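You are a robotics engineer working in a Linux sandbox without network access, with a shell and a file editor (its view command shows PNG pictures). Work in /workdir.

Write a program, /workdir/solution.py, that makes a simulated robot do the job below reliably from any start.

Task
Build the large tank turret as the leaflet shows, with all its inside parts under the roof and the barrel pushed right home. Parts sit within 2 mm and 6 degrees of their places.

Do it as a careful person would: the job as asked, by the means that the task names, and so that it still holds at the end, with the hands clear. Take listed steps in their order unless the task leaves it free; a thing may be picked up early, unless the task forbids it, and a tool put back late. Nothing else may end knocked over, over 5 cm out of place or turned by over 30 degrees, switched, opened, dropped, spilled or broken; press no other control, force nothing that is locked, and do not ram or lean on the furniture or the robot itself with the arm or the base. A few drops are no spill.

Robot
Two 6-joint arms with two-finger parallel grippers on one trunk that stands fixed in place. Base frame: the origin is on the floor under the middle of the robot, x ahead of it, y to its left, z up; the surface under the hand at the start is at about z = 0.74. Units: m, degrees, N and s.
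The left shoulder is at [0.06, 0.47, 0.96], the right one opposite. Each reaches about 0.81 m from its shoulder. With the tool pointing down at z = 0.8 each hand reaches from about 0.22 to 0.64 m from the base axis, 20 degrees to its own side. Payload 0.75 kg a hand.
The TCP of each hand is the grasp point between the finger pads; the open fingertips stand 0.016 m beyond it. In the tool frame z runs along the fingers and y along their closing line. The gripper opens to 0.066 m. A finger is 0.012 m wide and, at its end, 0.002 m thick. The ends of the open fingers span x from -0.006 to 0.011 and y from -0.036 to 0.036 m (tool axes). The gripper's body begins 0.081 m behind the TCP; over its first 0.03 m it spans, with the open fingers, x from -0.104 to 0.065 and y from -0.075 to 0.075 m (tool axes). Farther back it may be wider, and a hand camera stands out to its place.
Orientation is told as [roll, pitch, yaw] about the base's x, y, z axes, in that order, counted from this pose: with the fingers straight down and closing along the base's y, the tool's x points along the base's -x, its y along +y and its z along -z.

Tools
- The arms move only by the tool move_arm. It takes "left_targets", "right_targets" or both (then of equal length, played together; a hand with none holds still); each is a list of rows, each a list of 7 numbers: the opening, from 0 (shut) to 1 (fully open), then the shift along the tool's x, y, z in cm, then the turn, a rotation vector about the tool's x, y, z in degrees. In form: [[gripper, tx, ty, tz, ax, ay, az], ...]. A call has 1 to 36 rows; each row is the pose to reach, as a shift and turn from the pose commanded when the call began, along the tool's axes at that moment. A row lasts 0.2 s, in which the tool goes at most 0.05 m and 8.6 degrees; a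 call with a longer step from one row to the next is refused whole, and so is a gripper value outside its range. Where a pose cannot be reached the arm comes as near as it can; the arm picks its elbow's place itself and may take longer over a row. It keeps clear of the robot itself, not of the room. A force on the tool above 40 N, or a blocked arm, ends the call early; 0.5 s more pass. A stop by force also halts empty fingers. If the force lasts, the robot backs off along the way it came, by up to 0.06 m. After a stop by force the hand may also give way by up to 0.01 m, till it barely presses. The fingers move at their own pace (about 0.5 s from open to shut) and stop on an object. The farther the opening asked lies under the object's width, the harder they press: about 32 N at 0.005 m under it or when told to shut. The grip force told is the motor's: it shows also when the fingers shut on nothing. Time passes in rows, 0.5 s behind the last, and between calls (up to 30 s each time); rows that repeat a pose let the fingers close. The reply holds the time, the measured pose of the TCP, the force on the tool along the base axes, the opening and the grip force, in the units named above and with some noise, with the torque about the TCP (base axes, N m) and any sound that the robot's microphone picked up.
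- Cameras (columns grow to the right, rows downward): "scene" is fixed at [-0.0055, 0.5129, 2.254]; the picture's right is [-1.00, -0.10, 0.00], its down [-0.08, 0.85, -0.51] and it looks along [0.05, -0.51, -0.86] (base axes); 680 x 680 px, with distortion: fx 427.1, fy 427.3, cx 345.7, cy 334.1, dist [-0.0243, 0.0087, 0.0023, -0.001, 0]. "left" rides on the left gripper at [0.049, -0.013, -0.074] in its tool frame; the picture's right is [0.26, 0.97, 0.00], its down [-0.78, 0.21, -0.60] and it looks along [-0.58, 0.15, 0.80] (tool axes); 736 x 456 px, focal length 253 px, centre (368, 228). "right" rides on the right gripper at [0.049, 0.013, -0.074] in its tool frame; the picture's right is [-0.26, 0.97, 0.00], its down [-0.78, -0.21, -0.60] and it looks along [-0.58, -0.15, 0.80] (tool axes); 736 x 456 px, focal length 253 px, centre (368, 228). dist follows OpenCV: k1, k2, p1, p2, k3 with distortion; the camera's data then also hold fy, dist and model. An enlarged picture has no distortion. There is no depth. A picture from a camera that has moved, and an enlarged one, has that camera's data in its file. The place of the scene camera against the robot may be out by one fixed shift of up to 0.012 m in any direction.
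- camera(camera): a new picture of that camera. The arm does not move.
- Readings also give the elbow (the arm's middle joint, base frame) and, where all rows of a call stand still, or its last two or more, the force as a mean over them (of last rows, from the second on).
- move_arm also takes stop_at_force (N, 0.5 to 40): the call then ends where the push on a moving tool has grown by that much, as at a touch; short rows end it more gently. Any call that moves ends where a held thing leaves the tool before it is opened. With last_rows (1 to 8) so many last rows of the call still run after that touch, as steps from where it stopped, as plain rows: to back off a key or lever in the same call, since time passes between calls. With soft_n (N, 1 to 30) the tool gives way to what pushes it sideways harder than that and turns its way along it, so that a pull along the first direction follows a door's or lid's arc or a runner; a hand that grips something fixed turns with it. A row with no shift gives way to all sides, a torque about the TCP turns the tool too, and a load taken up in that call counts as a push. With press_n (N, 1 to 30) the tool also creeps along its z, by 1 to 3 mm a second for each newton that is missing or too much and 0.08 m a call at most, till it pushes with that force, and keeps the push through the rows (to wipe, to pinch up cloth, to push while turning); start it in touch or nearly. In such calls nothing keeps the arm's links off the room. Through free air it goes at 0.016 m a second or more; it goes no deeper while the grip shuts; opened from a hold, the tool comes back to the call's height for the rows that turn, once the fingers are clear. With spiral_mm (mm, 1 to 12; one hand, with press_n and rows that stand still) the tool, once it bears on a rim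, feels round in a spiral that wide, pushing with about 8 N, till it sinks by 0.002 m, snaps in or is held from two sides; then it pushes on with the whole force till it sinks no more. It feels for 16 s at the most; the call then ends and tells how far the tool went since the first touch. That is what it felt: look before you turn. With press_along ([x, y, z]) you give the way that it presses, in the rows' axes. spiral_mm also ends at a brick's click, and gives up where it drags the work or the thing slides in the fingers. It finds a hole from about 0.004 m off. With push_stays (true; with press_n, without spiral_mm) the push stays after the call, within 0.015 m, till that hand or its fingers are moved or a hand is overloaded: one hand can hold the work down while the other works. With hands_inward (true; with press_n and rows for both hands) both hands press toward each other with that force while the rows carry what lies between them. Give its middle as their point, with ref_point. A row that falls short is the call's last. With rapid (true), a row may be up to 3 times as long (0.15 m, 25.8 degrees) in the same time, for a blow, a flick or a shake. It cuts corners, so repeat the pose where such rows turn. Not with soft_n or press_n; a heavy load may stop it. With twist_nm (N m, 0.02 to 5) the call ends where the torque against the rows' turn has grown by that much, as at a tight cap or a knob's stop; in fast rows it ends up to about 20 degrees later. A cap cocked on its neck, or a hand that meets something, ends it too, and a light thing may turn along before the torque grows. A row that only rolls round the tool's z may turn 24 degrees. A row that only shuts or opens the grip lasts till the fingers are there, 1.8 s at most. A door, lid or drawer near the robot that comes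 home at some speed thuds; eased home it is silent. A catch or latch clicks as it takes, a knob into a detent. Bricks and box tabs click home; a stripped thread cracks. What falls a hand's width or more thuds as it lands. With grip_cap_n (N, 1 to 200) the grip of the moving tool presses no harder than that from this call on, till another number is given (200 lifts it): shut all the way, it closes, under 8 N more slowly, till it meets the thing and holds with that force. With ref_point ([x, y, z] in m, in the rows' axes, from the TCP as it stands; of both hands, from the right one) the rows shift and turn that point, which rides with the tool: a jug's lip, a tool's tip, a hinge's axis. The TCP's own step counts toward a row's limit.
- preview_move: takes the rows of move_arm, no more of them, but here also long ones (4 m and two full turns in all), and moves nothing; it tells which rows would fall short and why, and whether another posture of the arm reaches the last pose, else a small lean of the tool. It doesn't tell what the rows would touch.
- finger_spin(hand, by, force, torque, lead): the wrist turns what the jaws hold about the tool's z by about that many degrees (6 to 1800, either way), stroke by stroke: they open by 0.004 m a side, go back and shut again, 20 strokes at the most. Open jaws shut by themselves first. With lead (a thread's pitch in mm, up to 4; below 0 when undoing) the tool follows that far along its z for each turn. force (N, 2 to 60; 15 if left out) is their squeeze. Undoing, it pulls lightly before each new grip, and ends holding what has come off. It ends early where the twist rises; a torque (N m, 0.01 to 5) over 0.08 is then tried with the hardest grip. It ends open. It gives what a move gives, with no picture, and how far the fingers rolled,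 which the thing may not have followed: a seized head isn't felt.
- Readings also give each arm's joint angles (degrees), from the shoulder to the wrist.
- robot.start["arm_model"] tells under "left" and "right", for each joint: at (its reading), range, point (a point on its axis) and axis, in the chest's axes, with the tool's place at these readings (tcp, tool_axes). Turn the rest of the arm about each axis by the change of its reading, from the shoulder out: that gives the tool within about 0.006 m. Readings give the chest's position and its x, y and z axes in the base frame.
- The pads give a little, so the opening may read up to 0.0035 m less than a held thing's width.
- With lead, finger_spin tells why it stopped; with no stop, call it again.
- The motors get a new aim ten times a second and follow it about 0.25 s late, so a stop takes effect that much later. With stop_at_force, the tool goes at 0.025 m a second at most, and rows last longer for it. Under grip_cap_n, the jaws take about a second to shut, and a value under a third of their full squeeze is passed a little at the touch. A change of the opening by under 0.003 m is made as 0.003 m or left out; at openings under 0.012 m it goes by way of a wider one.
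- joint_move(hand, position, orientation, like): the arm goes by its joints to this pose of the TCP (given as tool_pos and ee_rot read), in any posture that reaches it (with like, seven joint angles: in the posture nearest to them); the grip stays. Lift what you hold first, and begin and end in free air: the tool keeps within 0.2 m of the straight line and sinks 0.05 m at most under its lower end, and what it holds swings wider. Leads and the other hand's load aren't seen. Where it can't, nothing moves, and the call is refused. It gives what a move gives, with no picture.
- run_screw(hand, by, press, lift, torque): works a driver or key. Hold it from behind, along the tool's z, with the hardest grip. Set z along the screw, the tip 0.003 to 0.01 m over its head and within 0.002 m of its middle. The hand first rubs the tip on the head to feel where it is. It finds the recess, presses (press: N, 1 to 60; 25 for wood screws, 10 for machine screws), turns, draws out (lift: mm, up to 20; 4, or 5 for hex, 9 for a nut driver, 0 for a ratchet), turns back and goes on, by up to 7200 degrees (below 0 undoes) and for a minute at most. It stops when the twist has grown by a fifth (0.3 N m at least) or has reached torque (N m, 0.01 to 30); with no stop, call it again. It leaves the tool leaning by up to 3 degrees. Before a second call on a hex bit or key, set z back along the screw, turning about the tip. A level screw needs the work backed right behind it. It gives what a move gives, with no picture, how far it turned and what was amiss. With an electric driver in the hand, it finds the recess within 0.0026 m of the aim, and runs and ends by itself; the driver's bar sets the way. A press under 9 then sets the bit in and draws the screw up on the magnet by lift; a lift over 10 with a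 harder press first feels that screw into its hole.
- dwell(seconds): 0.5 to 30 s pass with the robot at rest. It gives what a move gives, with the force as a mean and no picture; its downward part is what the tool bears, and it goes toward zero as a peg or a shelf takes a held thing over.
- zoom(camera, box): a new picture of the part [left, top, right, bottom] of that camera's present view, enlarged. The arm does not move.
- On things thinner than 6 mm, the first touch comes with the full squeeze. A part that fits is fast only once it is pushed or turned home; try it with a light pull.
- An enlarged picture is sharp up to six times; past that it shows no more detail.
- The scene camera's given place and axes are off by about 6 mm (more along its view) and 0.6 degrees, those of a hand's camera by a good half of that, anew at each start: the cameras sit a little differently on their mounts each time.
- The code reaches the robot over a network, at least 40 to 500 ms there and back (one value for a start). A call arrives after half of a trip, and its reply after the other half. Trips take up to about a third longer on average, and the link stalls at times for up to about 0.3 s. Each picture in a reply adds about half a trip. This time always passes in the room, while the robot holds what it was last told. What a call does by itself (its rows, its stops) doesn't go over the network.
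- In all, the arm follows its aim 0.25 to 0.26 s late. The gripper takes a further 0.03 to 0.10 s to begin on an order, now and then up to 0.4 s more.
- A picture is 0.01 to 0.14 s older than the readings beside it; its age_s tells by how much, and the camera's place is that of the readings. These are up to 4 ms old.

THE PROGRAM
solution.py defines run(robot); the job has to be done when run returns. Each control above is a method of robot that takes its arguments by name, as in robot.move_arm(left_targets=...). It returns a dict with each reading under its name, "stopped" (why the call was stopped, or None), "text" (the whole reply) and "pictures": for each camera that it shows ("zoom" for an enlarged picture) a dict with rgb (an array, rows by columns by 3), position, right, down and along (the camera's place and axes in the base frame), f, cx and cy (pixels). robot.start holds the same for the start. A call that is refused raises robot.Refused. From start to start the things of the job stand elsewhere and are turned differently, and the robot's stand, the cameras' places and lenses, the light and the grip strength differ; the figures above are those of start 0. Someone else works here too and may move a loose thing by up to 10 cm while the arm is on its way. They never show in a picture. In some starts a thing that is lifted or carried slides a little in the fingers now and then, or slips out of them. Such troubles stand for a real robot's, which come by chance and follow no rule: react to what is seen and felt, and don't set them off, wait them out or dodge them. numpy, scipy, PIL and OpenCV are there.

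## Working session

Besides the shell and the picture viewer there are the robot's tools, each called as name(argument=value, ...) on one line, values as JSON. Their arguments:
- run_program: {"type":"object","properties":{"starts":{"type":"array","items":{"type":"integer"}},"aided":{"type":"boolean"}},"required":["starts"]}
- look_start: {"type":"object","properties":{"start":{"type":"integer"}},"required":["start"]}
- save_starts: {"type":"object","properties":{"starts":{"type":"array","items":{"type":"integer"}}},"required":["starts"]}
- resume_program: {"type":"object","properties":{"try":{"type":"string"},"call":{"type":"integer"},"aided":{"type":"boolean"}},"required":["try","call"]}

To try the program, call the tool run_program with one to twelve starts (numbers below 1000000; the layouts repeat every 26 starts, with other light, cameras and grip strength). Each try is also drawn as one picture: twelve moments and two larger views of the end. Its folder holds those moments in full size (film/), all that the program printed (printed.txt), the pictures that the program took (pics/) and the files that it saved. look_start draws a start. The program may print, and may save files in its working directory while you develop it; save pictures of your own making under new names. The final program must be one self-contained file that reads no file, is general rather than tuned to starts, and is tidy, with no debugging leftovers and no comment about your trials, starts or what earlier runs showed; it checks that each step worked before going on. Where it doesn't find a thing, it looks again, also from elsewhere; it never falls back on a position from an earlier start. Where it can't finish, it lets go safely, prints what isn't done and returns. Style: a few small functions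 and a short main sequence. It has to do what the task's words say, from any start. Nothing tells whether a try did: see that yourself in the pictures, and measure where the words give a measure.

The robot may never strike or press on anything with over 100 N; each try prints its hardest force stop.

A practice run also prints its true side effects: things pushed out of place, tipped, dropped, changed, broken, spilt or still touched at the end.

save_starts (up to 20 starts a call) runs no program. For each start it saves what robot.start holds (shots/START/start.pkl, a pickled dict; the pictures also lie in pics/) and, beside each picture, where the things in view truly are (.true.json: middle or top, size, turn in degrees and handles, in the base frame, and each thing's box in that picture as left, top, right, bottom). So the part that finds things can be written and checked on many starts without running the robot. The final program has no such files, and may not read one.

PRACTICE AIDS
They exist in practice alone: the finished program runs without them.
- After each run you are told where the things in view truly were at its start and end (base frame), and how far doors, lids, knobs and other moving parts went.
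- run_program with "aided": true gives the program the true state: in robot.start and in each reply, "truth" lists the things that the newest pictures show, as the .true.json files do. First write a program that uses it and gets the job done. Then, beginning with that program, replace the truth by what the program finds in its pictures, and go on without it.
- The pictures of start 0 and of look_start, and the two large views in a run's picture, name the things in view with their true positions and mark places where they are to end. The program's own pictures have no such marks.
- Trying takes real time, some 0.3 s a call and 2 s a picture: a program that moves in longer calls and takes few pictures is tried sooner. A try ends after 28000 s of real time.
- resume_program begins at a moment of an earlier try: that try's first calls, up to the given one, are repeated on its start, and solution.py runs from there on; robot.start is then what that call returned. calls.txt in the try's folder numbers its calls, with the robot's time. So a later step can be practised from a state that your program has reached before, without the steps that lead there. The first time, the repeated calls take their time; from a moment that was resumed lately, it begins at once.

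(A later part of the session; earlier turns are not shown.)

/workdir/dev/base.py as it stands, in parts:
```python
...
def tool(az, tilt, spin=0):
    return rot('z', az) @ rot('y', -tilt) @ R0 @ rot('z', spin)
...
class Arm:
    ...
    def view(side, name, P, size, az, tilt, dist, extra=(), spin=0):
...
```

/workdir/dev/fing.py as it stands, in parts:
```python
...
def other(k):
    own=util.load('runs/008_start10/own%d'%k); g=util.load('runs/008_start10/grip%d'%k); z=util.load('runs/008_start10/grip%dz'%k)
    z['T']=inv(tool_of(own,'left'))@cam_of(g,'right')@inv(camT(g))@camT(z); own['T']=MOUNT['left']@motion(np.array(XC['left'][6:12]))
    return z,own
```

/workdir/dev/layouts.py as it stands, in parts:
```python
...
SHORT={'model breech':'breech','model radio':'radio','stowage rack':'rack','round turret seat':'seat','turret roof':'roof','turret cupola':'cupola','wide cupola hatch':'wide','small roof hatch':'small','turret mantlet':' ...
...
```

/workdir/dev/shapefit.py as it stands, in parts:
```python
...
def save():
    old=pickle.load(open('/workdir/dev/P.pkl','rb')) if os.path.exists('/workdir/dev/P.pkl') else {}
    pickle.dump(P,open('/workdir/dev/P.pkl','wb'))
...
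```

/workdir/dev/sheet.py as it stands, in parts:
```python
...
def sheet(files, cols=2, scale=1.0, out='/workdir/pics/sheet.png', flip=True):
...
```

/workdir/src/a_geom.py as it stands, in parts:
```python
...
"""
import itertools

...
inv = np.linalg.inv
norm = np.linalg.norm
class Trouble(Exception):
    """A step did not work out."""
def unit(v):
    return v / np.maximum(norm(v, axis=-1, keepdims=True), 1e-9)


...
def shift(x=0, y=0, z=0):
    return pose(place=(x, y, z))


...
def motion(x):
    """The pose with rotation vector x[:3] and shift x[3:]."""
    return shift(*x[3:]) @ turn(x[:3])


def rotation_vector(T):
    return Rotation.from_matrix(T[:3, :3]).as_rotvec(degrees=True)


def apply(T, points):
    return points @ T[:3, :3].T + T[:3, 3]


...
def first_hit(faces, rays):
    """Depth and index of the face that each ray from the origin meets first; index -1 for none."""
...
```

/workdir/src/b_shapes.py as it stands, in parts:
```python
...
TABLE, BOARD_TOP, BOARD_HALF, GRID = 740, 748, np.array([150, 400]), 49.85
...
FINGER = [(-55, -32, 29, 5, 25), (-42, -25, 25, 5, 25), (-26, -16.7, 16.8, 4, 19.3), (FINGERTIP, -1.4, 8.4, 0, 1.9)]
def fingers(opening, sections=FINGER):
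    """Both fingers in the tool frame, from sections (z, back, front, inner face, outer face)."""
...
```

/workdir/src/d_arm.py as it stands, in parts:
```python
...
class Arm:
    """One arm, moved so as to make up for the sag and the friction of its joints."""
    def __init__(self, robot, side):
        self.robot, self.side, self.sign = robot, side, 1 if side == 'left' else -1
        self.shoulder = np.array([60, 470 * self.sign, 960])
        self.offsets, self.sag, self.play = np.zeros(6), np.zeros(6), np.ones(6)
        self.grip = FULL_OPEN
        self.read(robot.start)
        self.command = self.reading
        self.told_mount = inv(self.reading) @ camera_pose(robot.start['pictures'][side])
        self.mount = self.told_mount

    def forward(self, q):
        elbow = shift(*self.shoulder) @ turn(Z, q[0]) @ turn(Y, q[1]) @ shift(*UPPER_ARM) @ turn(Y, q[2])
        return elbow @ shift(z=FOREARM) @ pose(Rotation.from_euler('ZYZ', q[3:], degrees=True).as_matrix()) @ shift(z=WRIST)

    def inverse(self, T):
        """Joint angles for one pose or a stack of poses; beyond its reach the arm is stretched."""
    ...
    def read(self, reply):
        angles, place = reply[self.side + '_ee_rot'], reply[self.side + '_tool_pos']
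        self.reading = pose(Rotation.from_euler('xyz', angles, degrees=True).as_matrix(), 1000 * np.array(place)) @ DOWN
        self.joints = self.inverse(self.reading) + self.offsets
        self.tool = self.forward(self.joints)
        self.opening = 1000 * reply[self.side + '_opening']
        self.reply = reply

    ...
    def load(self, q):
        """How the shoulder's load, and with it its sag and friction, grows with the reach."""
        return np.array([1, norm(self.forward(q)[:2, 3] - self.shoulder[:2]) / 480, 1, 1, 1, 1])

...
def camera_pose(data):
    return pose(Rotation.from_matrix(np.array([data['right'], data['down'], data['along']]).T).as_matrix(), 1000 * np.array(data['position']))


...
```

View /workdir/pics/sheet.png

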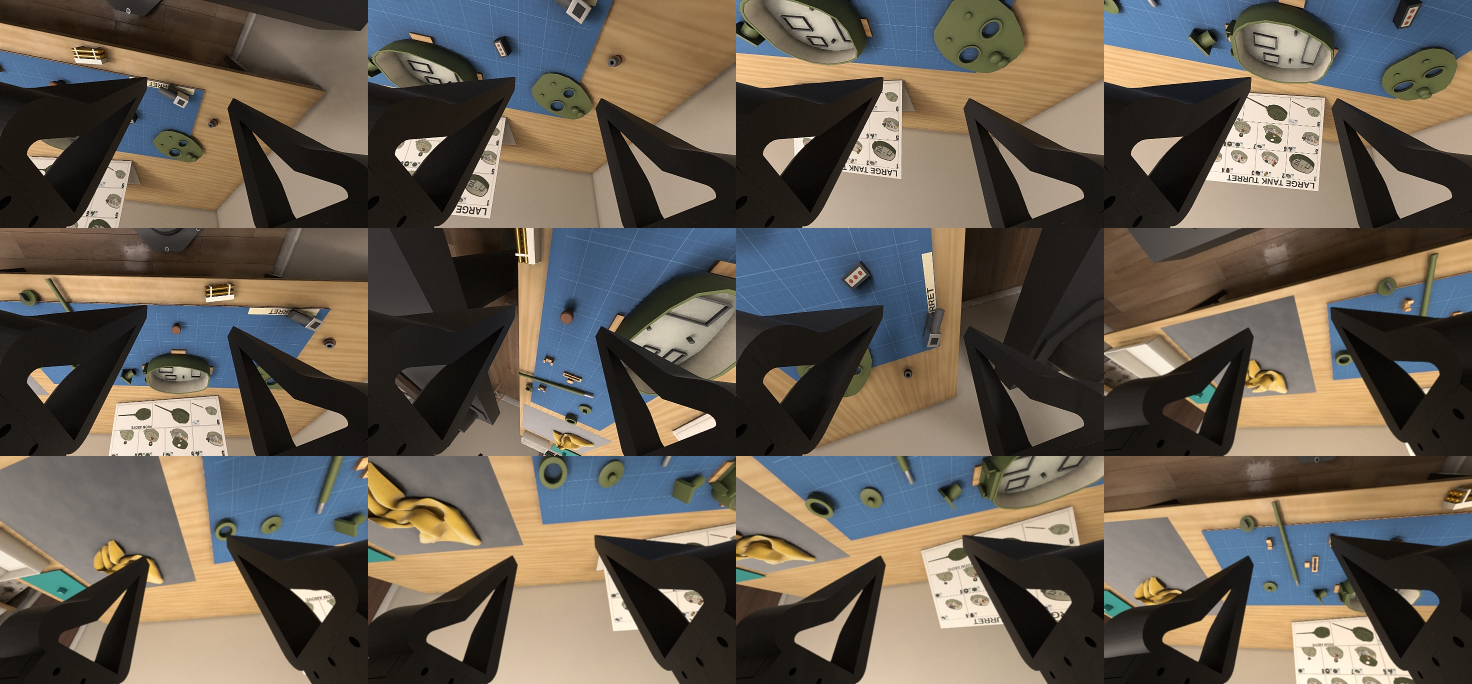

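```bash
cd /workdir; python3 - <<'E'
import pickle,numpy as np,cv2,glob
np.set_printoptions(suppress=True,precision=2,floatmode='fixed',sign=' ',linewidth=200)
def st(im):
    im=cv2.GaussianBlur(im.astype('f4'),(0,0),1.5)+3; l=np.log(im); a=l[...,0]-l[...,1]; b=l[...,2]-l[...,1]
    blue=(b-a>.35)&(a<-.15)&(l[...,1]>3.6); wood=(a-b>.3)&(a>.05)&(l[...,1]>4.6)
    f=np.stack([a,b,l[...,1]],-1); return np.r_[np.median(f[blue],0),np.median(f[wood],0)] if blue.sum()>300 else np.full(6,np.nan)
for f in sorted(glob.glob('runs/016*/log.pkl'))[:3]:
    L=pickle.load(open(f,'rb'))
    for side in ('left','right'):
        S=np.array([st(r['pictures'][s]['rgb']) for s,_,r in L['views'] if s==side]); print(f[9:16],side[0],np.nanmean(S,0),np.nanstd(S,0))
S=np.array([st(pickle.load(open(f'shots/{n}/start.pkl','rb'))['pictures'][s]['rgb']) for n in range(26) for s in ('left','right')])
print(np.nanmin(S,0),np.nanmax(S,0),np.nanstd(S,0)); D=S[:,3:]-S[:,:3]; print(np.nanmean(D,0),np.nanstd(D,0))
E
```

```text
start1/ l [-0.37  0.31  4.56  0.20 -0.37  4.83] [ 0.01  0.00  0.06  0.01  0.02  0.07]
start1/ r [-0.39  0.33  4.65  0.17 -0.32  4.99] [ 0.00  0.00  0.06  0.00  0.01  0.08]
start13 l [-0.37  0.28  4.68  0.19 -0.40  4.96] [ 0.01  0.00  0.07  0.01  0.02  0.07]
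start13 r [-0.34  0.25  4.79  0.21 -0.39  5.14] [ 0.00  0.00  0.05  0.00  0.01  0.05]
start19 l [-0.38  0.32  4.57  0.19 -0.35  4.86] [ 0.00  0.00  0.06  0.01  0.02  0.07]
start19 r [-0.34  0.31  4.63  0.22 -0.35  4.99] [ 0.01  0.00  0.04  0.01  0.02  0.06]
[-0.45  0.22  4.42  0.11 -0.41  4.74] [-0.32  0.35  4.91  0.23 -0.24  5.28] [ 0.03  0.03  0.12  0.03  0.04  0.14]
[ 0.56 -0.64  0.34] [ 0.01  0.03  0.10]
```

```bash
cd /workdir; cat > src/c_vision.py <<'E'


# ---------------------------------------------------------------- seeing

BOARD_BLUE = np.array([68, 100, 137])
# For each paint: redness, blueness and brightness (as in Picture.colours), and how far each may be off.
PAINTS = np.array([[-.15, -.85, 4.2, .25, .4, .7], [1, -.45, 4.1, .4, .35, .6], [.4, -1.6, 4.7, .35, .9, .8],
                   [1.6, 0, 4.3, .9, .5, .6], [0, 0, 3.2, .35, .35, .6], [0, 0, 4.1, .3, .35, .7], [0, -.1, 5, .3, .35, .6],
                   [0, 0, 4.5, .4, .5, 1.2], [.45, -.8, 4.9, .2, .3, .6], [-.85, .7, 4.6, .25, .25, .6], [0, 0, 0, 99, 99, 99]], 'f4')


def likeness(colours, paints):
    table = PAINTS[paints]
    return np.exp(-.5 * (((colours - table[..., :3]) / table[..., 3:]) ** 2).sum(-1))


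def sample(image, uv):
    flat = (uv - .5).astype('f4').reshape(-1, uv.shape[-2], 2)
    found = cv2.remap(image, flat, None, cv2.INTER_LINEAR, borderMode=cv2.BORDER_REPLICATE)
    return found.reshape(uv.shape[:-1] + image.shape[2:])


class Picture:
    """A picture of a hand's camera, with the readings of that arm."""

    def __init__(self, arm, data):
        self.arm, self.rgb, self.opening = arm, data['rgb'], arm.opening
        self.focus, self.centre = data['f'], np.array([data['cx'], data['cy']])
        self.readings = arm.inverse(camera_pose(data) @ inv(arm.told_mount))
        self.locate()

    def locate(self):
        """Works out where the camera was, and which pixels the fingers leave clear."""
        self.tool = self.arm.forward(self.readings + self.arm.offsets)
        self.camera = self.tool @ self.arm.mount
        self.view, self.blurred = inv(self.camera), {}
        self.clear = np.ones(self.rgb.shape[:2], 'u1')
        corners = fingers(self.opening).corners
        for side in (1, -1):
            finger = np.vstack([corners[corners[:, 1] * side > 0], [-20, side * (self.opening / 2 + 40), -60]])
            self.cover(apply(self.tool, finger), 1)
        self.clear[[0, 1, -2, -1]] = self.clear[:, [0, 1, -2, -1]] = 0

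    def cover(self, points, margin, mask=None):
        """Blanks the convex hull of some points, and a margin round it."""
        hull = cv2.convexHull(self.project(points).astype('i4'))
        cv2.fillConvexPoly(self.clear if mask is None else mask, hull, 0)
        width = min(int(2 * margin * self.scale(points.mean(0))) + 1, 99)
        cv2.polylines(self.clear if mask is None else mask, [hull], True, 0, width)

    def project(self, points):
        seen = apply(self.view, points)
        return seen[..., :2] / np.maximum(seen[..., 2:], 3) * self.focus + self.centre

    def scale(self, point):
        """Pixels to the millimetre at a point."""
        return self.focus / max(apply(self.view, point)[2], 3)

    def rays(self, uv):
        return np.c_[(uv - self.centre) / self.focus, np.ones(len(uv))]

    def colours(self, blur):
        """Redness, blueness and brightness on log scales."""
        blur = 2 ** round(np.log2(max(blur, 1)))
        if blur not in self.blurred:
            logs = np.log(cv2.GaussianBlur(self.rgb * self.arm.balance.astype('f4'), (0, 0), .8 * blur) + 10)
            self.blurred[blur] = logs @ np.array([[2.5, 0, 0], [-2.5, -2.5, 1], [0, 2.5, 0]], 'f4')
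        return self.blurred[blur]

    def contour(self, mesh, T, count, others=()):
        """Points on the visible edges of a mesh: their places, normals in the picture, paints on both sides, spacing."""
        faces, edges = apply(self.view @ T, mesh.faces), apply(T, mesh.edges)
        a, b = (((mesh.normals @ (self.view @ T)[:3, :3].T) * faces[:, 0]).sum(1) < 0)[mesh.sides.T]
        edges = edges[(a != b) | (a & mesh.marked)]
        ends = np.cumsum(norm(edges[:, 1] - edges[:, 0], axis=1))
        along = (np.arange(count) + .5) * ends[-1] / count
        index = np.searchsorted(ends, along)
        tangents = unit(edges[index, 1] - edges[index, 0])
        points = edges[index, 1] - tangents * (ends[index] - along)[:, None]
        uv, depth = self.project(points), apply(self.view, points)[:, 2]
        run = self.project(points + .1 * tangents) - uv
        normals = unit(run) @ [[0, 1], [-1, 0]]
        keep = (sample(self.clear, uv) > 0) & (depth > 10) & (norm(run, axis=1) * depth > .04 * self.focus)
        points, uv, normals, depth = points[keep], uv[keep], normals[keep], depth[keep]
        faces = np.concatenate([faces] + [apply(self.view @ P, other.faces) for other, P in others])
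        paints = np.concatenate([mesh.paints] + [other.paints for other, _ in others] + [[-1]])
        reach, hit = first_hit(faces, self.rays(np.r_[uv + .1 * normals, uv - .1 * normals]))
        keep = reach.reshape(2, -1).max(0) > depth - .7
        return points[keep], normals[keep], paints[hit].reshape(2, -1)[:, keep], ends[-1] / count

    def edginess(self, uv, normals, paints, width):
        """Contrast across edges supposed at these pixels, and how well the colours on both sides suit them."""
        image = self.colours(width / 1.5)
        a, b = sample(image, uv + width * normals), sample(image, uv - width * normals)
        return norm(a - b, axis=-1), (.15 + .85 * likeness(a, paints[0])) * (.15 + .85 * likeness(b, paints[1]))

    def edges_near(self, points, normals, paints, reach):
        """Offsets (mm) and strengths of the edges within reach of contour points, along their normals."""
        scale = self.focus / apply(self.view, points)[:, 2]
        steps = np.linspace(-reach, reach, 25)[:, None]
        uv = self.project(points) + (steps * scale)[..., None] * normals
        contrast, suits = self.edginess(uv, normals, paints, max(1.5, reach * np.median(scale) / 6))
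        a, b, c = contrast[:-2], contrast[1:-1], contrast[2:]
        offsets = steps[1:-1] + reach / 24 * np.clip((a - c) / np.minimum(a - 2 * b + c, -1e-6), -1, 1)
        peaks = (b >= a) & (b > c) & (sample(self.clear, uv[1:-1]) > 0)
        return offsets, peaks * b ** 2 / (b ** 2 + .03) * suits[1:-1]


def fit(mesh, T, pictures, freedom, reaches=(5, 2.5, 1.5), others=(), count=500):
    """Moves a mesh onto the edges in pictures, within its freedom (degrees about and mm along the base axes).

    Returns the pose and the share of the visible contour that was found there."""
    pivot, start, x, score = shift(*apply(T, mesh.middle)), T, np.zeros(6), 0
    for reach in reaches:
        found = []
        for picture in pictures:
            points, normals, paints, spacing = picture.contour(mesh, T, count, others)
            if len(points) > 8:
                seen = apply(picture.view, points)
                push = np.c_[normals, -(normals * seen[:, :2]).sum(1) / seen[:, 2]] @ picture.view[:3, :3]
                J = np.c_[np.radians(np.cross(points - apply(T, mesh.middle), push)), push]
                offsets, strengths = picture.edges_near(points, normals, paints, reach)
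                found.append((J, offsets.T + (J @ x)[:, None], strengths.T, np.where(paints[0] == paints[1], .4, 1) * spacing))
        if not found:
            return T, 0
        J, offsets, strengths, lengths = map(np.concatenate, zip(*found))
        for spread in np.geomspace(reach / 2, reach / 5, 8):
            pulls = strengths * np.exp(-.5 * ((offsets - (J @ x)[:, None]) / spread) ** 2)
            pulls *= (lengths / (pulls.sum(1) + .1))[:, None]
            x = np.linalg.solve(J.T * pulls.sum(1) @ J + np.diag(1 / np.square(freedom)), J.T @ (pulls * offsets).sum(1))
        T = pivot @ motion(x) @ inv(pivot) @ start
        score = np.average((strengths * np.exp(-((offsets - (J @ x)[:, None]) / .6) ** 2)).max(1), weights=lengths)
    return T, score


def slide(mesh, T, picture, shifts, width, others=(), count=150):
    """The best of some shifts of a pose, judged by edges of the given coarseness (mm), and its score."""
    points, normals, paints, _ = picture.contour(mesh, T, count, others)
    if len(points) < 8:
        return T, 0
    uv = picture.project(points + shifts[:, None])
    contrast, suits = picture.edginess(uv, normals, paints, max(1.5, width * picture.scale(points.mean(0))))
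    scores = np.average(contrast / (contrast + .4) * suits, 1, np.where(paints[0] == paints[1], .4, 1))
    return shift(*shifts[scores.argmax()]) @ T, scores.max()


def lattice(reach, step, axes=(X, Y)):
    steps = np.arange(-(reach // step), reach // step + 1) * step
    return np.array(list(itertools.product(steps, repeat=len(axes)))) @ np.array(axes)


def find_mount(arm, pictures):
    """Sets where the camera sits on the hand, from the outline of the fingers."""
    tips = fingers(arm.opening, FINGER[-2:])
    tips.marked[:] = False
    tips.sides[(tips.edges[..., 2] < 0).all(1)] = 0
    picture = copy.copy(pictures[0])
    picture.rgb, picture.blurred = np.sort([p.rgb for p in pictures], 0)[-2], {}
    picture.clear = np.ones_like(picture.clear)
    T, _ = slide(tips, picture.tool, picture, lattice(15, 1.5, (X, Y, Z)), 1.5)
    T, score = fit(tips, T, [picture], [.2, .2, .2, 9, 9, 9], (4, 2.5, 1.5, 1.5))
    if score < .3:
        raise Trouble(f'the {arm.side} camera does not show the fingers')
    arm.mount = inv(T) @ picture.camera
    return score


def blue_of(picture):
    colours = picture.colours(1)
    return ((colours[..., 1] - colours[..., 0] > .75) & (colours[..., 0] < -.3) & (colours[..., 2] > 3.7)) * picture.clear


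def board_marks(picture):
    """Rays to points of the board's outline and to points of its printed grid."""
    blue, colours = cv2.morphologyEx(blue_of(picture), cv2.MORPH_OPEN, np.ones((3, 3))), picture.colours(1)
    warmth = colours[..., 0] - colours[..., 1]
    wood = ((warmth > .7) & (colours[..., 0] > .2) & (colours[..., 2] > 4.3)).astype('u1')
    rim = (np.abs(warmth + .15) < .55) * cv2.dilate(blue, np.ones((5, 5))) * cv2.dilate(wood, np.ones((5, 5))) * picture.clear
    grey = colours[..., 2] + colours[..., 0] / 5
    ridge = (grey - cv2.GaussianBlur(grey, (0, 0), 2.5)) * cv2.erode(blue, np.ones((9, 9)))
    lines = ridge > max(np.quantile(ridge, 1 - .06 * blue.mean()), .005)
    return [picture.rays(np.argwhere(mask)[::step, ::-1] + .5) for mask, step in ((rim, 3), (lines, 4))]


def on_plane(camera, rays, height=0):
    rays = rays @ camera[:3, :3].T
    return camera[:2, 3] + rays[:, :2] * (camera[2, 3] - height) / np.maximum(-rays[:, 2:], .05)


def calibrate(arms, pictures):
    """Finds each camera's mount and colour cast, the errors of the joint readings, and the pose of the board."""
    for arm in arms:
        own = [p for p in pictures if p.arm is arm]
        arm.balance = BOARD_BLUE / np.median(np.concatenate([p.rgb[blue_of(p) > 0] for p in own]), 0)
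        find_mount(arm, own)
    for picture in pictures:
        picture.locate()
    marks = [board_marks(p) for p in pictures]
    blue = np.concatenate([on_plane(p.camera, rays, BOARD_TOP) for p, (_, rays) in zip(pictures, marks)])
    guess = shift(*np.percentile(blue, [1, 99], 0).mean(0), BOARD_TOP)
    doubt = np.r_[np.tile([3] * 6 + [.4] * 3 + [.4] * 3, 2), 10, 50, 50, .5]

    def unpack(x):
        return guess @ motion([0, 0, *x[24:]]), {arm: (y[:6], motion(y[6:]) @ arm.mount) for arm, y in zip(arms, x[:24].reshape(2, 12))}

    def misses(x, spread, grid):
        board, errors = unpack(x)
        out = [x / doubt]
        for picture, (rim, lines) in zip(pictures, marks):
            offsets, mount = errors[picture.arm]
            camera = inv(board) @ picture.arm.forward(picture.readings + offsets) @ mount
            miss = (np.abs(on_plane(camera, rim)) - BOARD_HALF).max(1)
            if grid:
                off = (on_plane(camera, lines) + GRID / 2) % GRID - GRID / 2
                miss = np.r_[miss[::4], off[np.arange(len(off)), np.abs(off).argmin(1)]]
            out.append(.5 * miss / np.hypot(miss, spread))
        return np.concatenate(out)

    x = np.zeros(len(doubt))
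    for stage in ((30, False), (10, False), (3, False), (3, True), (1.2, True)):
        x = least_squares(misses, x, x_scale=doubt, args=stage, max_nfev=12, ftol=1e-4).x
    board, errors = unpack(x)
    for arm in arms:
        arm.offsets, arm.mount = errors[arm]
        arm.read(arm.reply)
    for picture in pictures:
        picture.locate()
    return board
E
sed -i 's/^import itertools/import copy\nimport itertools/' src/a_geom.py
sed -i 's/        self.grip = FULL_OPEN/        self.grip, self.balance = FULL_OPEN, np.ones(3)/; s/self.offsets, self.sag, self.play = np.zeros(6), np.zeros(6), np.ones(6)/self.offsets, self.sag, self.play = np.zeros(6), SAG.copy(), np.ones(6)/' src/d_arm.py
sed -i 's/^FRICTION, JERK = .*/SAG = np.array([0, -1.15, -.55, 0, 0, 0])\nFRICTION, JERK = np.array([.24, .75, .38, .2, .17, .27]), np.array([.1, .09, .15, .13, .15, .15])/' src/d_arm.py
cat > dev/env.py <<'E'
import sys,os,pickle,glob,time,json; sys.path.insert(0,'/workdir/dev')
for f in sorted(glob.glob('/workdir/src/*.py')): exec(compile(open(f).read(),f,'exec'))
from PIL import Image
from layouts import SHORT
np.set_printoptions(suppress=True,precision=2,linewidth=200)
class R_: pass
def load_survey(f):
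    L=pickle.load(open(f,'rb')); r=R_(); r.start=L['start']; arms=[Arm(r,s) for s in ('left','right')]; pics=[]; T={}
    for s,reply,v in L['views']:
        a=arms[s=='right']; a.read(reply); pics.append(Picture(a,v['pictures'][s]))
        t=v['truth']
        for x in t['things'] if isinstance(t,dict) else t: T[SHORT.get(x['name'],x['name']),tuple(x['centre'])]=x
    return arms,pics,[(k[0],x) for k,x in T.items()]
def plan_view(p,B,xr=(260,-220),yr=(500,-500),res=1,z=0):
    P=np.stack([*np.meshgrid(np.arange(xr[0],xr[1],-res),np.arange(yr[0],yr[1],-res),indexing='ij')],-1); P=apply(B,np.dstack([P,0*P[...,0]+z]))
    uv=p.project(P); return sample(p.rgb,uv), sample(p.clear,uv)*unit(p.camera[:3,3]-P)[...,2]
def overlay(p,items,scale=1,crop=None,gamma=.7):
    im=cv2.resize((255*(p.rgb/255)**gamma).astype('u1'),None,fx=scale,fy=scale,interpolation=cv2.INTER_AREA if scale<1 else cv2.INTER_CUBIC)
    for mesh,T,*o in items:
        P=p.contour(mesh,T,500,*o)[0]
        for u,v in (p.project(P)*scale).astype(int): im[v,u]=(255,0,255)
    return im
def tile(ims,cols,out='/workdir/pics/sheet.png'):
    ims=list(ims)
    while len(ims)%cols: ims.append(0*ims[0])
    Image.fromarray(np.vstack([np.hstack(ims[k:k+cols]) for k in range(0,len(ims),cols)])).save(out)
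E
cat > dev/t_cal.py <<'E'
exec(open('/workdir/dev/env.py').read())
out={}
for f in sorted(glob.glob('/workdir/runs/016*/log.pkl')):
    arms,pics,T=load_survey(f); t=time.time(); B=calibrate(arms,pics); b=dict(T)['board']['centre']
    print(f[18:25],'%.0fs'%(time.time()-t),'board',B[:3,3]-[1000*b[0],1000*b[1],748],rotation_vector(B)[2].round(2))
    for a in arms:
        d=a.mount@inv(a.told_mount); print('   ',a.offsets,rotation_vector(d),d[:3,3])
    out[f]=(B,[(a.offsets,a.mount,a.balance) for a in arms])
pickle.dump(out,open('/workdir/dev/cal.pkl','wb'))
E
python3 dev/t_cal.py
```

```text
start1/ 3s board [-4.89 -4.86 -0.47] -0.44
    [-0.07 -0.83 -0.17 -1.32  0.44 -1.64] [0.35 1.12 0.39] [-4.64  0.94  9.01]
    [-0.17 -0.28  0.27 -1.31  2.35  0.44] [-0.4   0.34  0.08] [-3.88 -0.79  2.73]
start13 4s board [-7.7  -0.35 -0.72] 0.21
    [-1.09 -0.92  0.34  2.67  1.64  2.48] [0.53 1.07 0.37] [2.3  0.05 5.62]
    [ 0.65 -0.56 -0.   -1.17  1.59 -0.29] [-0.4   1.02 -0.3 ] [2.28 0.11 5.74]
start19 4s board [  -2.99 -329.27    0.24] 0.32
    [-1.11 -1.04  1.3   2.54 -0.26 -0.67] [-0.14 -0.04  0.08] [-1.96  1.76  2.46]
    [ 2.21 -2.26  3.78  0.6  -5.16  5.83] [ 0.2   0.24 -0.32] [-0.58 -1.86  9.95]
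start2/ 3s board [-4.21 -2.1  -0.53] 0.11
    [-0.67 -0.7  -0.17  1.28  0.6  -1.08] [0.55 0.9  0.36] [-2.39 -0.5   1.68]
    [ 2.17 -0.27 -0.73 -6.    1.48  1.59] [-0.8   1.47 -0.28] [-2.87 -2.04  8.82]
start22 4s board [ 1.8   0.76 -1.15] 0.15
    [ 0.87 -1.73  1.3  -1.53  0.11 -2.02] [0.49 1.01 0.31] [-1.76  3.89 10.56]
    [-1.94 -0.63 -0.76  4.89  0.12  0.34] [-0.17  1.65 -0.35] [-3.33 -7.07  5.15]
start25 4s board [-4.56  1.64 -1.05] 0.0
    [-0.05  0.25 -1.44  0.38  3.33  1.35] [0.59 0.71 0.38] [-1.79  2.21  8.75]
    [-1.23 -0.85 -0.    3.67  1.26  1.13] [-0.37  1.32 -0.26] [ 0.01 -1.86  9.84]
start5/ 4s board [-0.71 -4.69 -0.97] -0.14
    [ 0.56 -0.05  0.07 -2.36 -0.42  5.01] [ 0.48 -0.08  0.25] [-2.07 -3.39  3.76]
    [ 1.23 -0.42 -0.53 -4.18  0.98  2.97] [-0.39  1.61 -0.22] [ 0.77 -2.67  6.95]
start6/ 3s board [-1.69 -3.79 -0.91] -0.39
    [-0.92  0.11 -1.07  1.09  0.87  0.13] [0.38 1.18 0.33] [0.35 0.3  4.94]
    [-0.81 -0.9   0.23  0.9   1.65  2.2 ] [-0.2   0.89 -0.33] [ 5.86 -0.46  4.69]
```

```bash
cd /workdir; cat > dev/t_fing.py <<'E'
exec(open('/workdir/dev/env.py').read())
ims=[]
for f in ['/workdir/runs/016_start22/log.pkl','/workdir/runs/016_start19/log.pkl']:
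    arms,pics,T=load_survey(f)
    for a in arms:
        own=[p for p in pics if p.arm is a]; a.balance = BOARD_BLUE / np.median(np.concatenate([p.rgb[blue_of(p) > 0] for p in own]), 0)
        print(a.opening,a.balance,find_mount(a,own)); p=copy.copy(own[0]); p.locate(); p.rgb=np.sort([q.rgb for q in own],0)[-2]; p.clear[:]=1
        tips=fingers(a.opening,FINGER[-2:]); tips.marked[:]=False; tips.sides[(tips.edges[...,2]<0).all(1)]=0
        ims.append(overlay(p,[(tips,p.tool)])[120:400])
tile(ims,2)
E
python3 dev/t_fing.py
```

```text
66.0 [1.1  1.12 1.14] 0.37662295742617985
66.0 [1.06 1.04 1.02] 0.44288452600258815
65.9 [1.1  1.08 1.06] 0.45783111753929984
65.9 [0.99 1.01 1.01] 0.43601544081390614
```

View /workdir/pics/sheet.png

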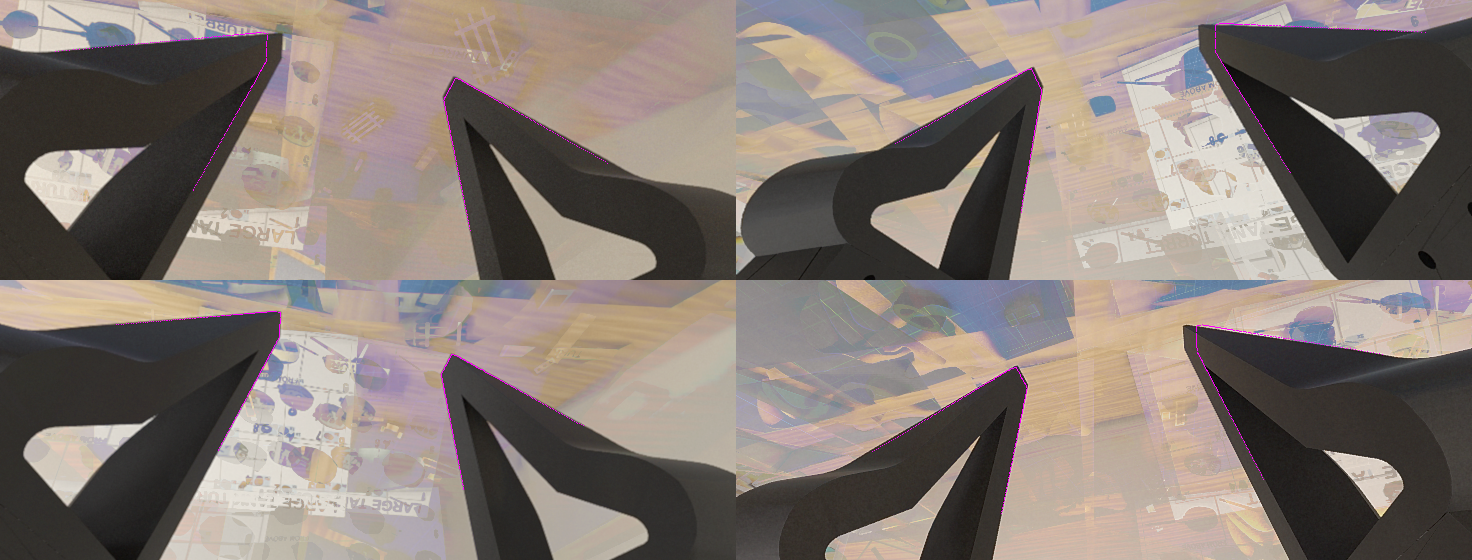

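```bash
cd /workdir; python3 - <<'E'
s=open('src/c_vision.py').read()
s=s.replace("    return np.exp(-.5 * (((colours - table[..., :3]) / table[..., 3:]) ** 2).sum(-1))","    return 1 / (1 + (((colours - table[..., :3]) / table[..., 3:]) ** 2).sum(-1) ** 2 / 6)")
s=s.replace("[0, 0, 3.2, .35, .35, .6]","[0, 0, 3.5, .35, .35, .6]")
open('src/c_vision.py','w').write(s)
E
python3 dev/t_fing.py; python3 dev/t_cal.py
```

```text
66.0 [1.1  1.12 1.14] 0.7162729588681421
66.0 [1.06 1.04 1.02] 0.7623457583823957
65.9 [1.1  1.08 1.06] 0.8214334442456415
65.9 [0.99 1.01 1.01] 0.7479782846510921
start1/ 2s board [-3.57 -5.61 -0.17] -0.63
    [-0.44  0.13 -0.49 -0.93  0.13 -1.36] [-0.08  0.18  0.05] [-2.95 -0.48  1.68]
    [-0.3  -0.33  0.29 -1.29  2.34  0.45] [-0.39  0.34  0.09] [-3.86 -0.81  2.73]
start13 3s board [-5.65 -1.22 -0.24] 0.14
    [-1.14 -0.31  0.43  2.79  1.04  2.69] [-0.06  0.29  0.01] [ 3.9  -1.89 -0.8 ]
    [ 0.54 -0.16  0.21 -1.28  1.07 -0.81] [-0.06  0.28  0.19] [3.35 1.37 0.9 ]
start19 3s board [   6.08 -322.76    0.08] 0.66
    [-0.31 -0.3   0.31  2.75  0.03 -0.36] [-0.05  0.1   0.09] [-1.89  1.77  2.32]
    [ 0.12 -0.47  0.46  1.75 -2.84  2.59] [-0.04  0.43  0.06] [2.55 1.17 3.03]
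start2/ 2s board [-2.73 -1.39 -0.14] -0.01
    [-0.67 -0.24  0.16  1.54 -0.09 -0.7 ] [ 0.04 -0.2  -0.04] [-0.46 -2.4  -4.51]
    [ 2.02  0.1  -0.13 -5.85  0.55  0.98] [-0.09  0.09  0.2 ] [-0.96  0.15  2.11]
start22 3s board [ 2.55  1.38 -0.31] 0.11
    [ 0.68  0.08 -0.57 -1.01  1.3  -2.04] [ 0.16  0.47 -0.1 ] [-1.21  1.34  3.73]
    [-1.79 -0.22 -0.05  4.98 -0.93 -0.41] [0.39 0.29 0.07] [-0.92 -5.21 -3.1 ]
start25 2s board [-2.62  0.79 -0.25] 0.07
    [ 0.08  0.26 -0.54  0.15  2.1   1.91] [-0.12  0.05 -0.03] [-0.78  0.03  2.54]
    [-1.09 -0.08 -0.33  3.38  1.21  0.85] [-0.06  0.38  0.13] [ 1.45 -0.93  3.16]
start5/ 3s board [ 0.13 -3.67 -1.03] -0.07
    [ 0.68 -0.03  0.08 -2.34 -0.44  5.01] [ 0.48 -0.1   0.26] [-2.05 -3.42  3.67]
    [ 1.26  0.27 -0.4  -4.19  0.36  2.5 ] [0.07 0.66 0.13] [ 2.05 -1.17  0.41]
start6/ 3s board [-1.5  -3.48  0.08] -0.52
    [-0.84  0.15 -0.34  1.06  0.04  0.7 ] [-0.12  0.12 -0.11] [ 1.67 -1.5  -0.44]
    [-0.8  -1.02  0.29  1.    1.68  2.26] [-0.13  0.81 -0.37] [ 5.97 -0.31  4.4 ]
```

```bash
cd /workdir; python3 - <<'E'
s=open('src/c_vision.py').read()
s=s.replace("""    T, _ = slide(tips, picture.tool, picture, lattice(15, 1.5, (X, Y, Z)), 1.5)
""","""    T = picture.tool
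    for reach, step in ((15, 1.5), (4, .8)):
        T, _ = slide(tips, T, picture, lattice(reach, step, (X, Y, Z)), step / 1.5)
""")
s=s.replace("[.2, .2, .2, 9, 9, 9], (4, 2.5, 1.5, 1.5))","[.1, .1, .1, 9, 9, 9])")
s=s.replace("""    blue = np.concatenate([on_plane(p.camera, rays, BOARD_TOP) for p, (_, rays) in zip(pictures, marks)])
    guess = shift(*np.percentile(blue, [1, 99], 0).mean(0), BOARD_TOP)
""","""    ground = lattice(700, 10).reshape(141, 141, 3) + [400, 0, BOARD_TOP]
    votes = sum(sample((2. * blue_of(p) - 1) * p.clear, p.project(ground)) * (unit(p.camera[:3, 3] - ground)[..., 2] > .5) for p in pictures)
    guess = shift(*ground.reshape(-1, 3)[cv2.blur(np.sign(votes), tuple(BOARD_HALF[::-1] // 5 + 1)).argmax()])
""")
open('src/c_vision.py','w').write(s)
E
cat > dev/t_fing.py <<'E'
exec(open('/workdir/dev/env.py').read())
for f in sorted(glob.glob('/workdir/runs/016*/log.pkl')):
    arms,pics,T=load_survey(f)
    for a in arms:
        own=[p for p in pics if p.arm is a]; a.balance = BOARD_BLUE / np.median(np.concatenate([p.rgb[blue_of(p) > 0] for p in own]), 0)
        s=find_mount(a,own); d=a.mount@inv(a.told_mount); print(f[18:25],'%.2f'%s,rotation_vector(d),d[:3,3])
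E
python3 dev/t_fing.py; python3 dev/t_cal.py | grep board
```

```text
start1/ 0.70 [-0.02  0.03  0.03] [-3.73 -0.79  1.86]
start1/ 0.72 [-0.03  0.05  0.04] [-3.5  -1.05  3.22]
start13 0.65 [ 0.01  0.04 -0.01] [ 4.13 -1.94 -0.48]
start13 0.76 [-0.06  0.04  0.08] [3.33 1.8  1.17]
start19 0.81 [-0.03  0.01  0.04] [-2.59  2.14  3.16]
start19 0.74 [-0.    0.03  0.  ] [2.05 0.86 3.27]
start2/ 0.76 [ 0.01  0.01 -0.01] [-1.35 -1.79 -4.37]
start2/ 0.72 [-0.05  0.02  0.08] [-1.92 -0.79  2.77]
start22 0.71 [ 0.01  0.04 -0.03] [-0.62  1.89  3.92]
start22 0.75 [-0.    0.04  0.03] [-2.55 -5.1  -2.4 ]
start25 0.66 [ 0.01  0.03 -0.03] [-0.15  0.45  2.57]
start25 0.61 [-0.03  0.04  0.04] [0.61 0.18 4.04]
start5/ 0.76 [-0.03  0.03  0.07] [-2.39 -2.61  4.35]
start5/ 0.60 [-0.02  0.05  0.03] [ 1.   -1.09  0.78]
start6/ 0.69 [ 0.04  0.04 -0.06] [ 2.57 -1.39  0.07]
start6/ 0.70 [-0.01  0.03  0.02] [ 6.96  1.19 -0.81]
start1/ 2s board [-3.67 -5.67 -0.19] -0.66
start13 3s board [-5.55 -1.25 -0.2 ] 0.13
start19 2s board [2.33 6.71 0.29] 0.71
start2/ 3s board [-2.62 -1.46 -0.1 ] -0.03
start22 3s board [ 2.42  1.49 -0.26] 0.13
start25 2s board [-2.52  0.84 -0.14] 0.09
start5/ 3s board [ 0.08 -3.63 -1.  ] -0.06
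start6/ 2s board [-1.03 -3.28  0.19] -0.42
```

```bash
cd /workdir; cat >> dev/env.py <<'E'
def calibrated(f):
    arms,pics,T=load_survey(f); B,cal=pickle.load(open('/workdir/dev/cal.pkl','rb'))[f]
    for a,c in zip(arms,cal): a.offsets,a.mount,a.balance=c
    for p in pics: p.locate()
    return arms,pics,T,B
E
cat > dev/t_res.py <<'E'
exec(open('/workdir/dev/env.py').read())
A=[];G=[]
for f in sorted(glob.glob('/workdir/runs/016*/log.pkl')):
    arms,pics,T,B=calibrated(f); row=[]
    for p in pics:
        rim,lines=board_marks(p)
        def res(x):
            cam=inv(B)@shift(*p.tool[:3,3])@motion(x)@shift(*-p.tool[:3,3])@p.camera
            off=(on_plane(cam,lines)+GRID/2)%GRID-GRID/2; m=off[np.arange(len(off)),np.abs(off).argmin(1)]
            return np.r_[.5*m/np.hypot(m,1.2),x/[1,1,1,3,3,3]]
        x=least_squares(res,np.zeros(6)).x; row.append(x)
        cam=inv(B)@p.camera; q=on_plane(cam,rim); d=np.abs(q)-BOARD_HALF; k=d.argmax(1); m=np.abs(d.max(1))<4
        G+=[(kk*2+(qq[kk]>0),dd[kk]) for kk,qq,dd in zip(k[m],q[m],d[m])]
        l=on_plane(cam,lines); off=(l+GRID/2)%GRID-GRID/2
    A.append(row)
A=np.array(A); print(np.sqrt((A**2).mean(0))); print(A.mean(0)[:7])
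G=np.array(G); print([(k,np.median(G[G[:,0]==k,1]).round(2)) for k in range(4)])
arms,pics,T,B=calibrated(sorted(glob.glob('/workdir/runs/016*/log.pkl'))[2])
V=[plan_view(p,B,(230,-220),(460,-460),.65) for p in pics]; w=np.array([v[1] for v in V]); im=np.take_along_axis(np.array([v[0] for v in V]),w.argmax(0)[None,...,None],0)[0].copy()
for x in range(-200,231,50):
    for y in range(-450,451,50): cv2.drawMarker(im,(int((460-y)/.65),int((230-x)/.65)),(255,0,0),0,6)
Image.fromarray(im).save('/workdir/pics/sheet.png')
E
python3 dev/t_res.py
```

```text
[[0.06 0.09 0.09 0.31 0.52 0.26]
 [0.13 0.15 0.11 0.78 0.86 0.36]
 [0.06 0.07 0.05 0.28 0.44 0.54]
 [0.21 0.14 0.08 0.49 0.91 0.59]
 [0.19 0.24 0.11 0.65 1.03 0.89]
 [0.29 0.28 0.16 0.75 0.99 0.64]
 [0.15 0.17 0.15 0.68 0.46 0.27]
 [0.1  0.06 0.06 0.27 0.51 0.26]
 [0.09 0.09 0.07 0.32 0.76 0.46]
 [0.09 0.11 0.07 0.3  0.52 0.57]
 [0.11 0.15 0.1  0.52 0.51 0.89]
 [0.14 0.17 0.11 0.43 0.86 0.97]
 [0.14 0.15 0.11 0.46 0.5  0.43]
 [0.06 0.12 0.09 0.42 0.19 0.29]]
[[-0.01 -0.03  0.03 -0.08 -0.23 -0.12]
 [ 0.08 -0.1   0.06 -0.52 -0.54 -0.26]
 [ 0.04 -0.02  0.02  0.01 -0.25 -0.38]
 [ 0.07 -0.06  0.01 -0.13 -0.28 -0.51]
 [ 0.02 -0.11  0.03 -0.1  -0.07 -0.51]
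 [ 0.06 -0.09  0.08 -0.23 -0.35 -0.09]
 [-0.08 -0.11 -0.   -0.11  0.25  0.02]]
[(0, np.float64(-0.83)), (1, np.float64(-0.86)), (2, np.float64(-1.69)), (3, np.float64(-0.63))]
```

View /workdir/pics/sheet.png

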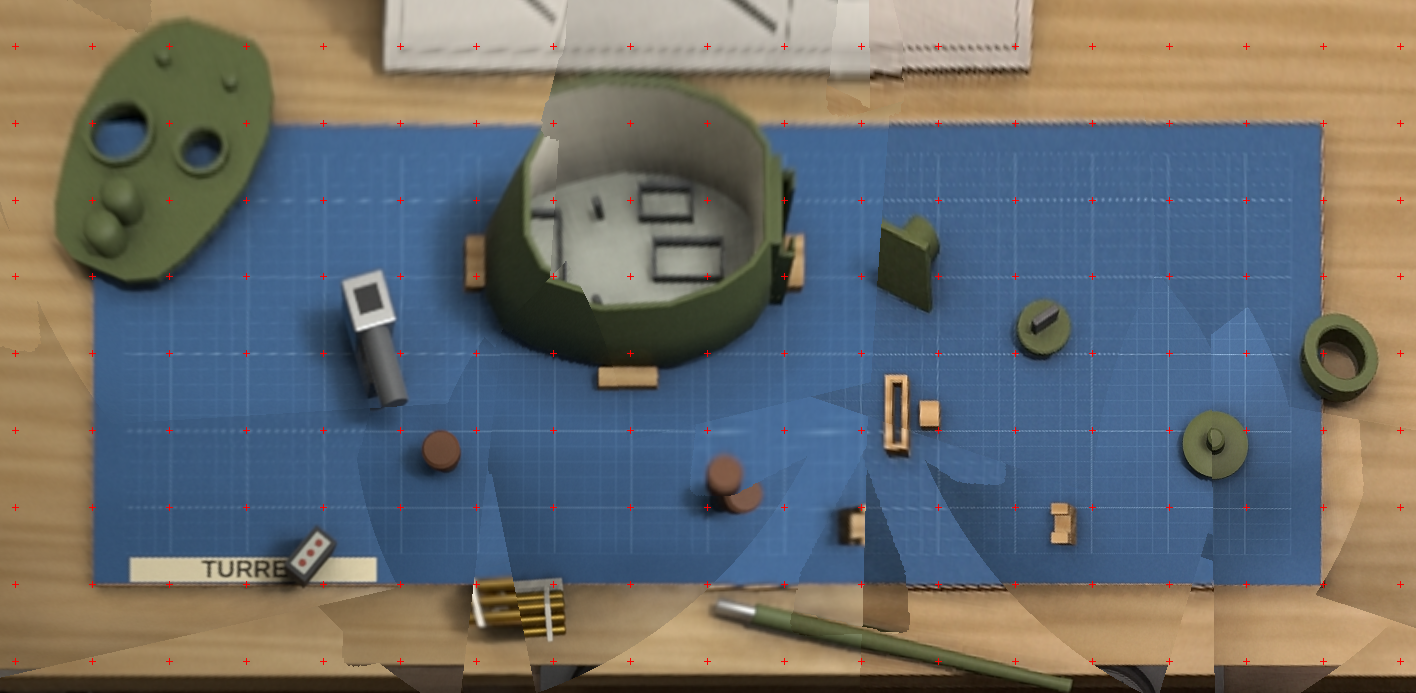

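```bash
cd /workdir; cat > dev/t_grid.py <<'E'
exec(open('/workdir/dev/env.py').read())
ls=least_squares; last=[0]
def least_squares(*a,**k):
    r=ls(*a,**k); last[0]=r; return r
for GRID in (49.7,49.85,50,50.15,50.3):
    c=[];e=[]
    for f in sorted(glob.glob('/workdir/runs/016*/log.pkl')):
        arms,pics,T=load_survey(f); B=calibrate(arms,pics); c.append(last[0].cost); b=dict(T)['board']['centre']; e.append(B[:3,3]-[1000*b[0],1000*b[1],748])
    print(GRID,np.round(c),round(sum(c)),np.mean(e,0),np.std(e,0))
E
python3 dev/t_grid.py
```

```text
49.7 [596. 688. 557. 562. 548. 606. 576. 547.] 4680 [-2.76 -0.95  0.02] [2.4  3.53 0.41]
49.85 [576. 664. 539. 537. 537. 596. 563. 531.] 4542 [-1.32 -0.78 -0.18] [2.64 3.59 0.36]
50 [567. 657. 532. 520. 537. 604. 562. 522.] 4501 [-0.13 -0.63 -0.37] [2.83 3.64 0.33]
50.15 [577. 671. 543. 521. 553. 629. 575. 528.] 4597 [ 1.05 -0.59 -0.45] [3.05 3.65 0.25]
50.3 [605. 697. 564. 538. 577. 658. 597. 550.] 4787 [ 2.42 -0.46 -0.36] [3.33 3.72 0.25]
```

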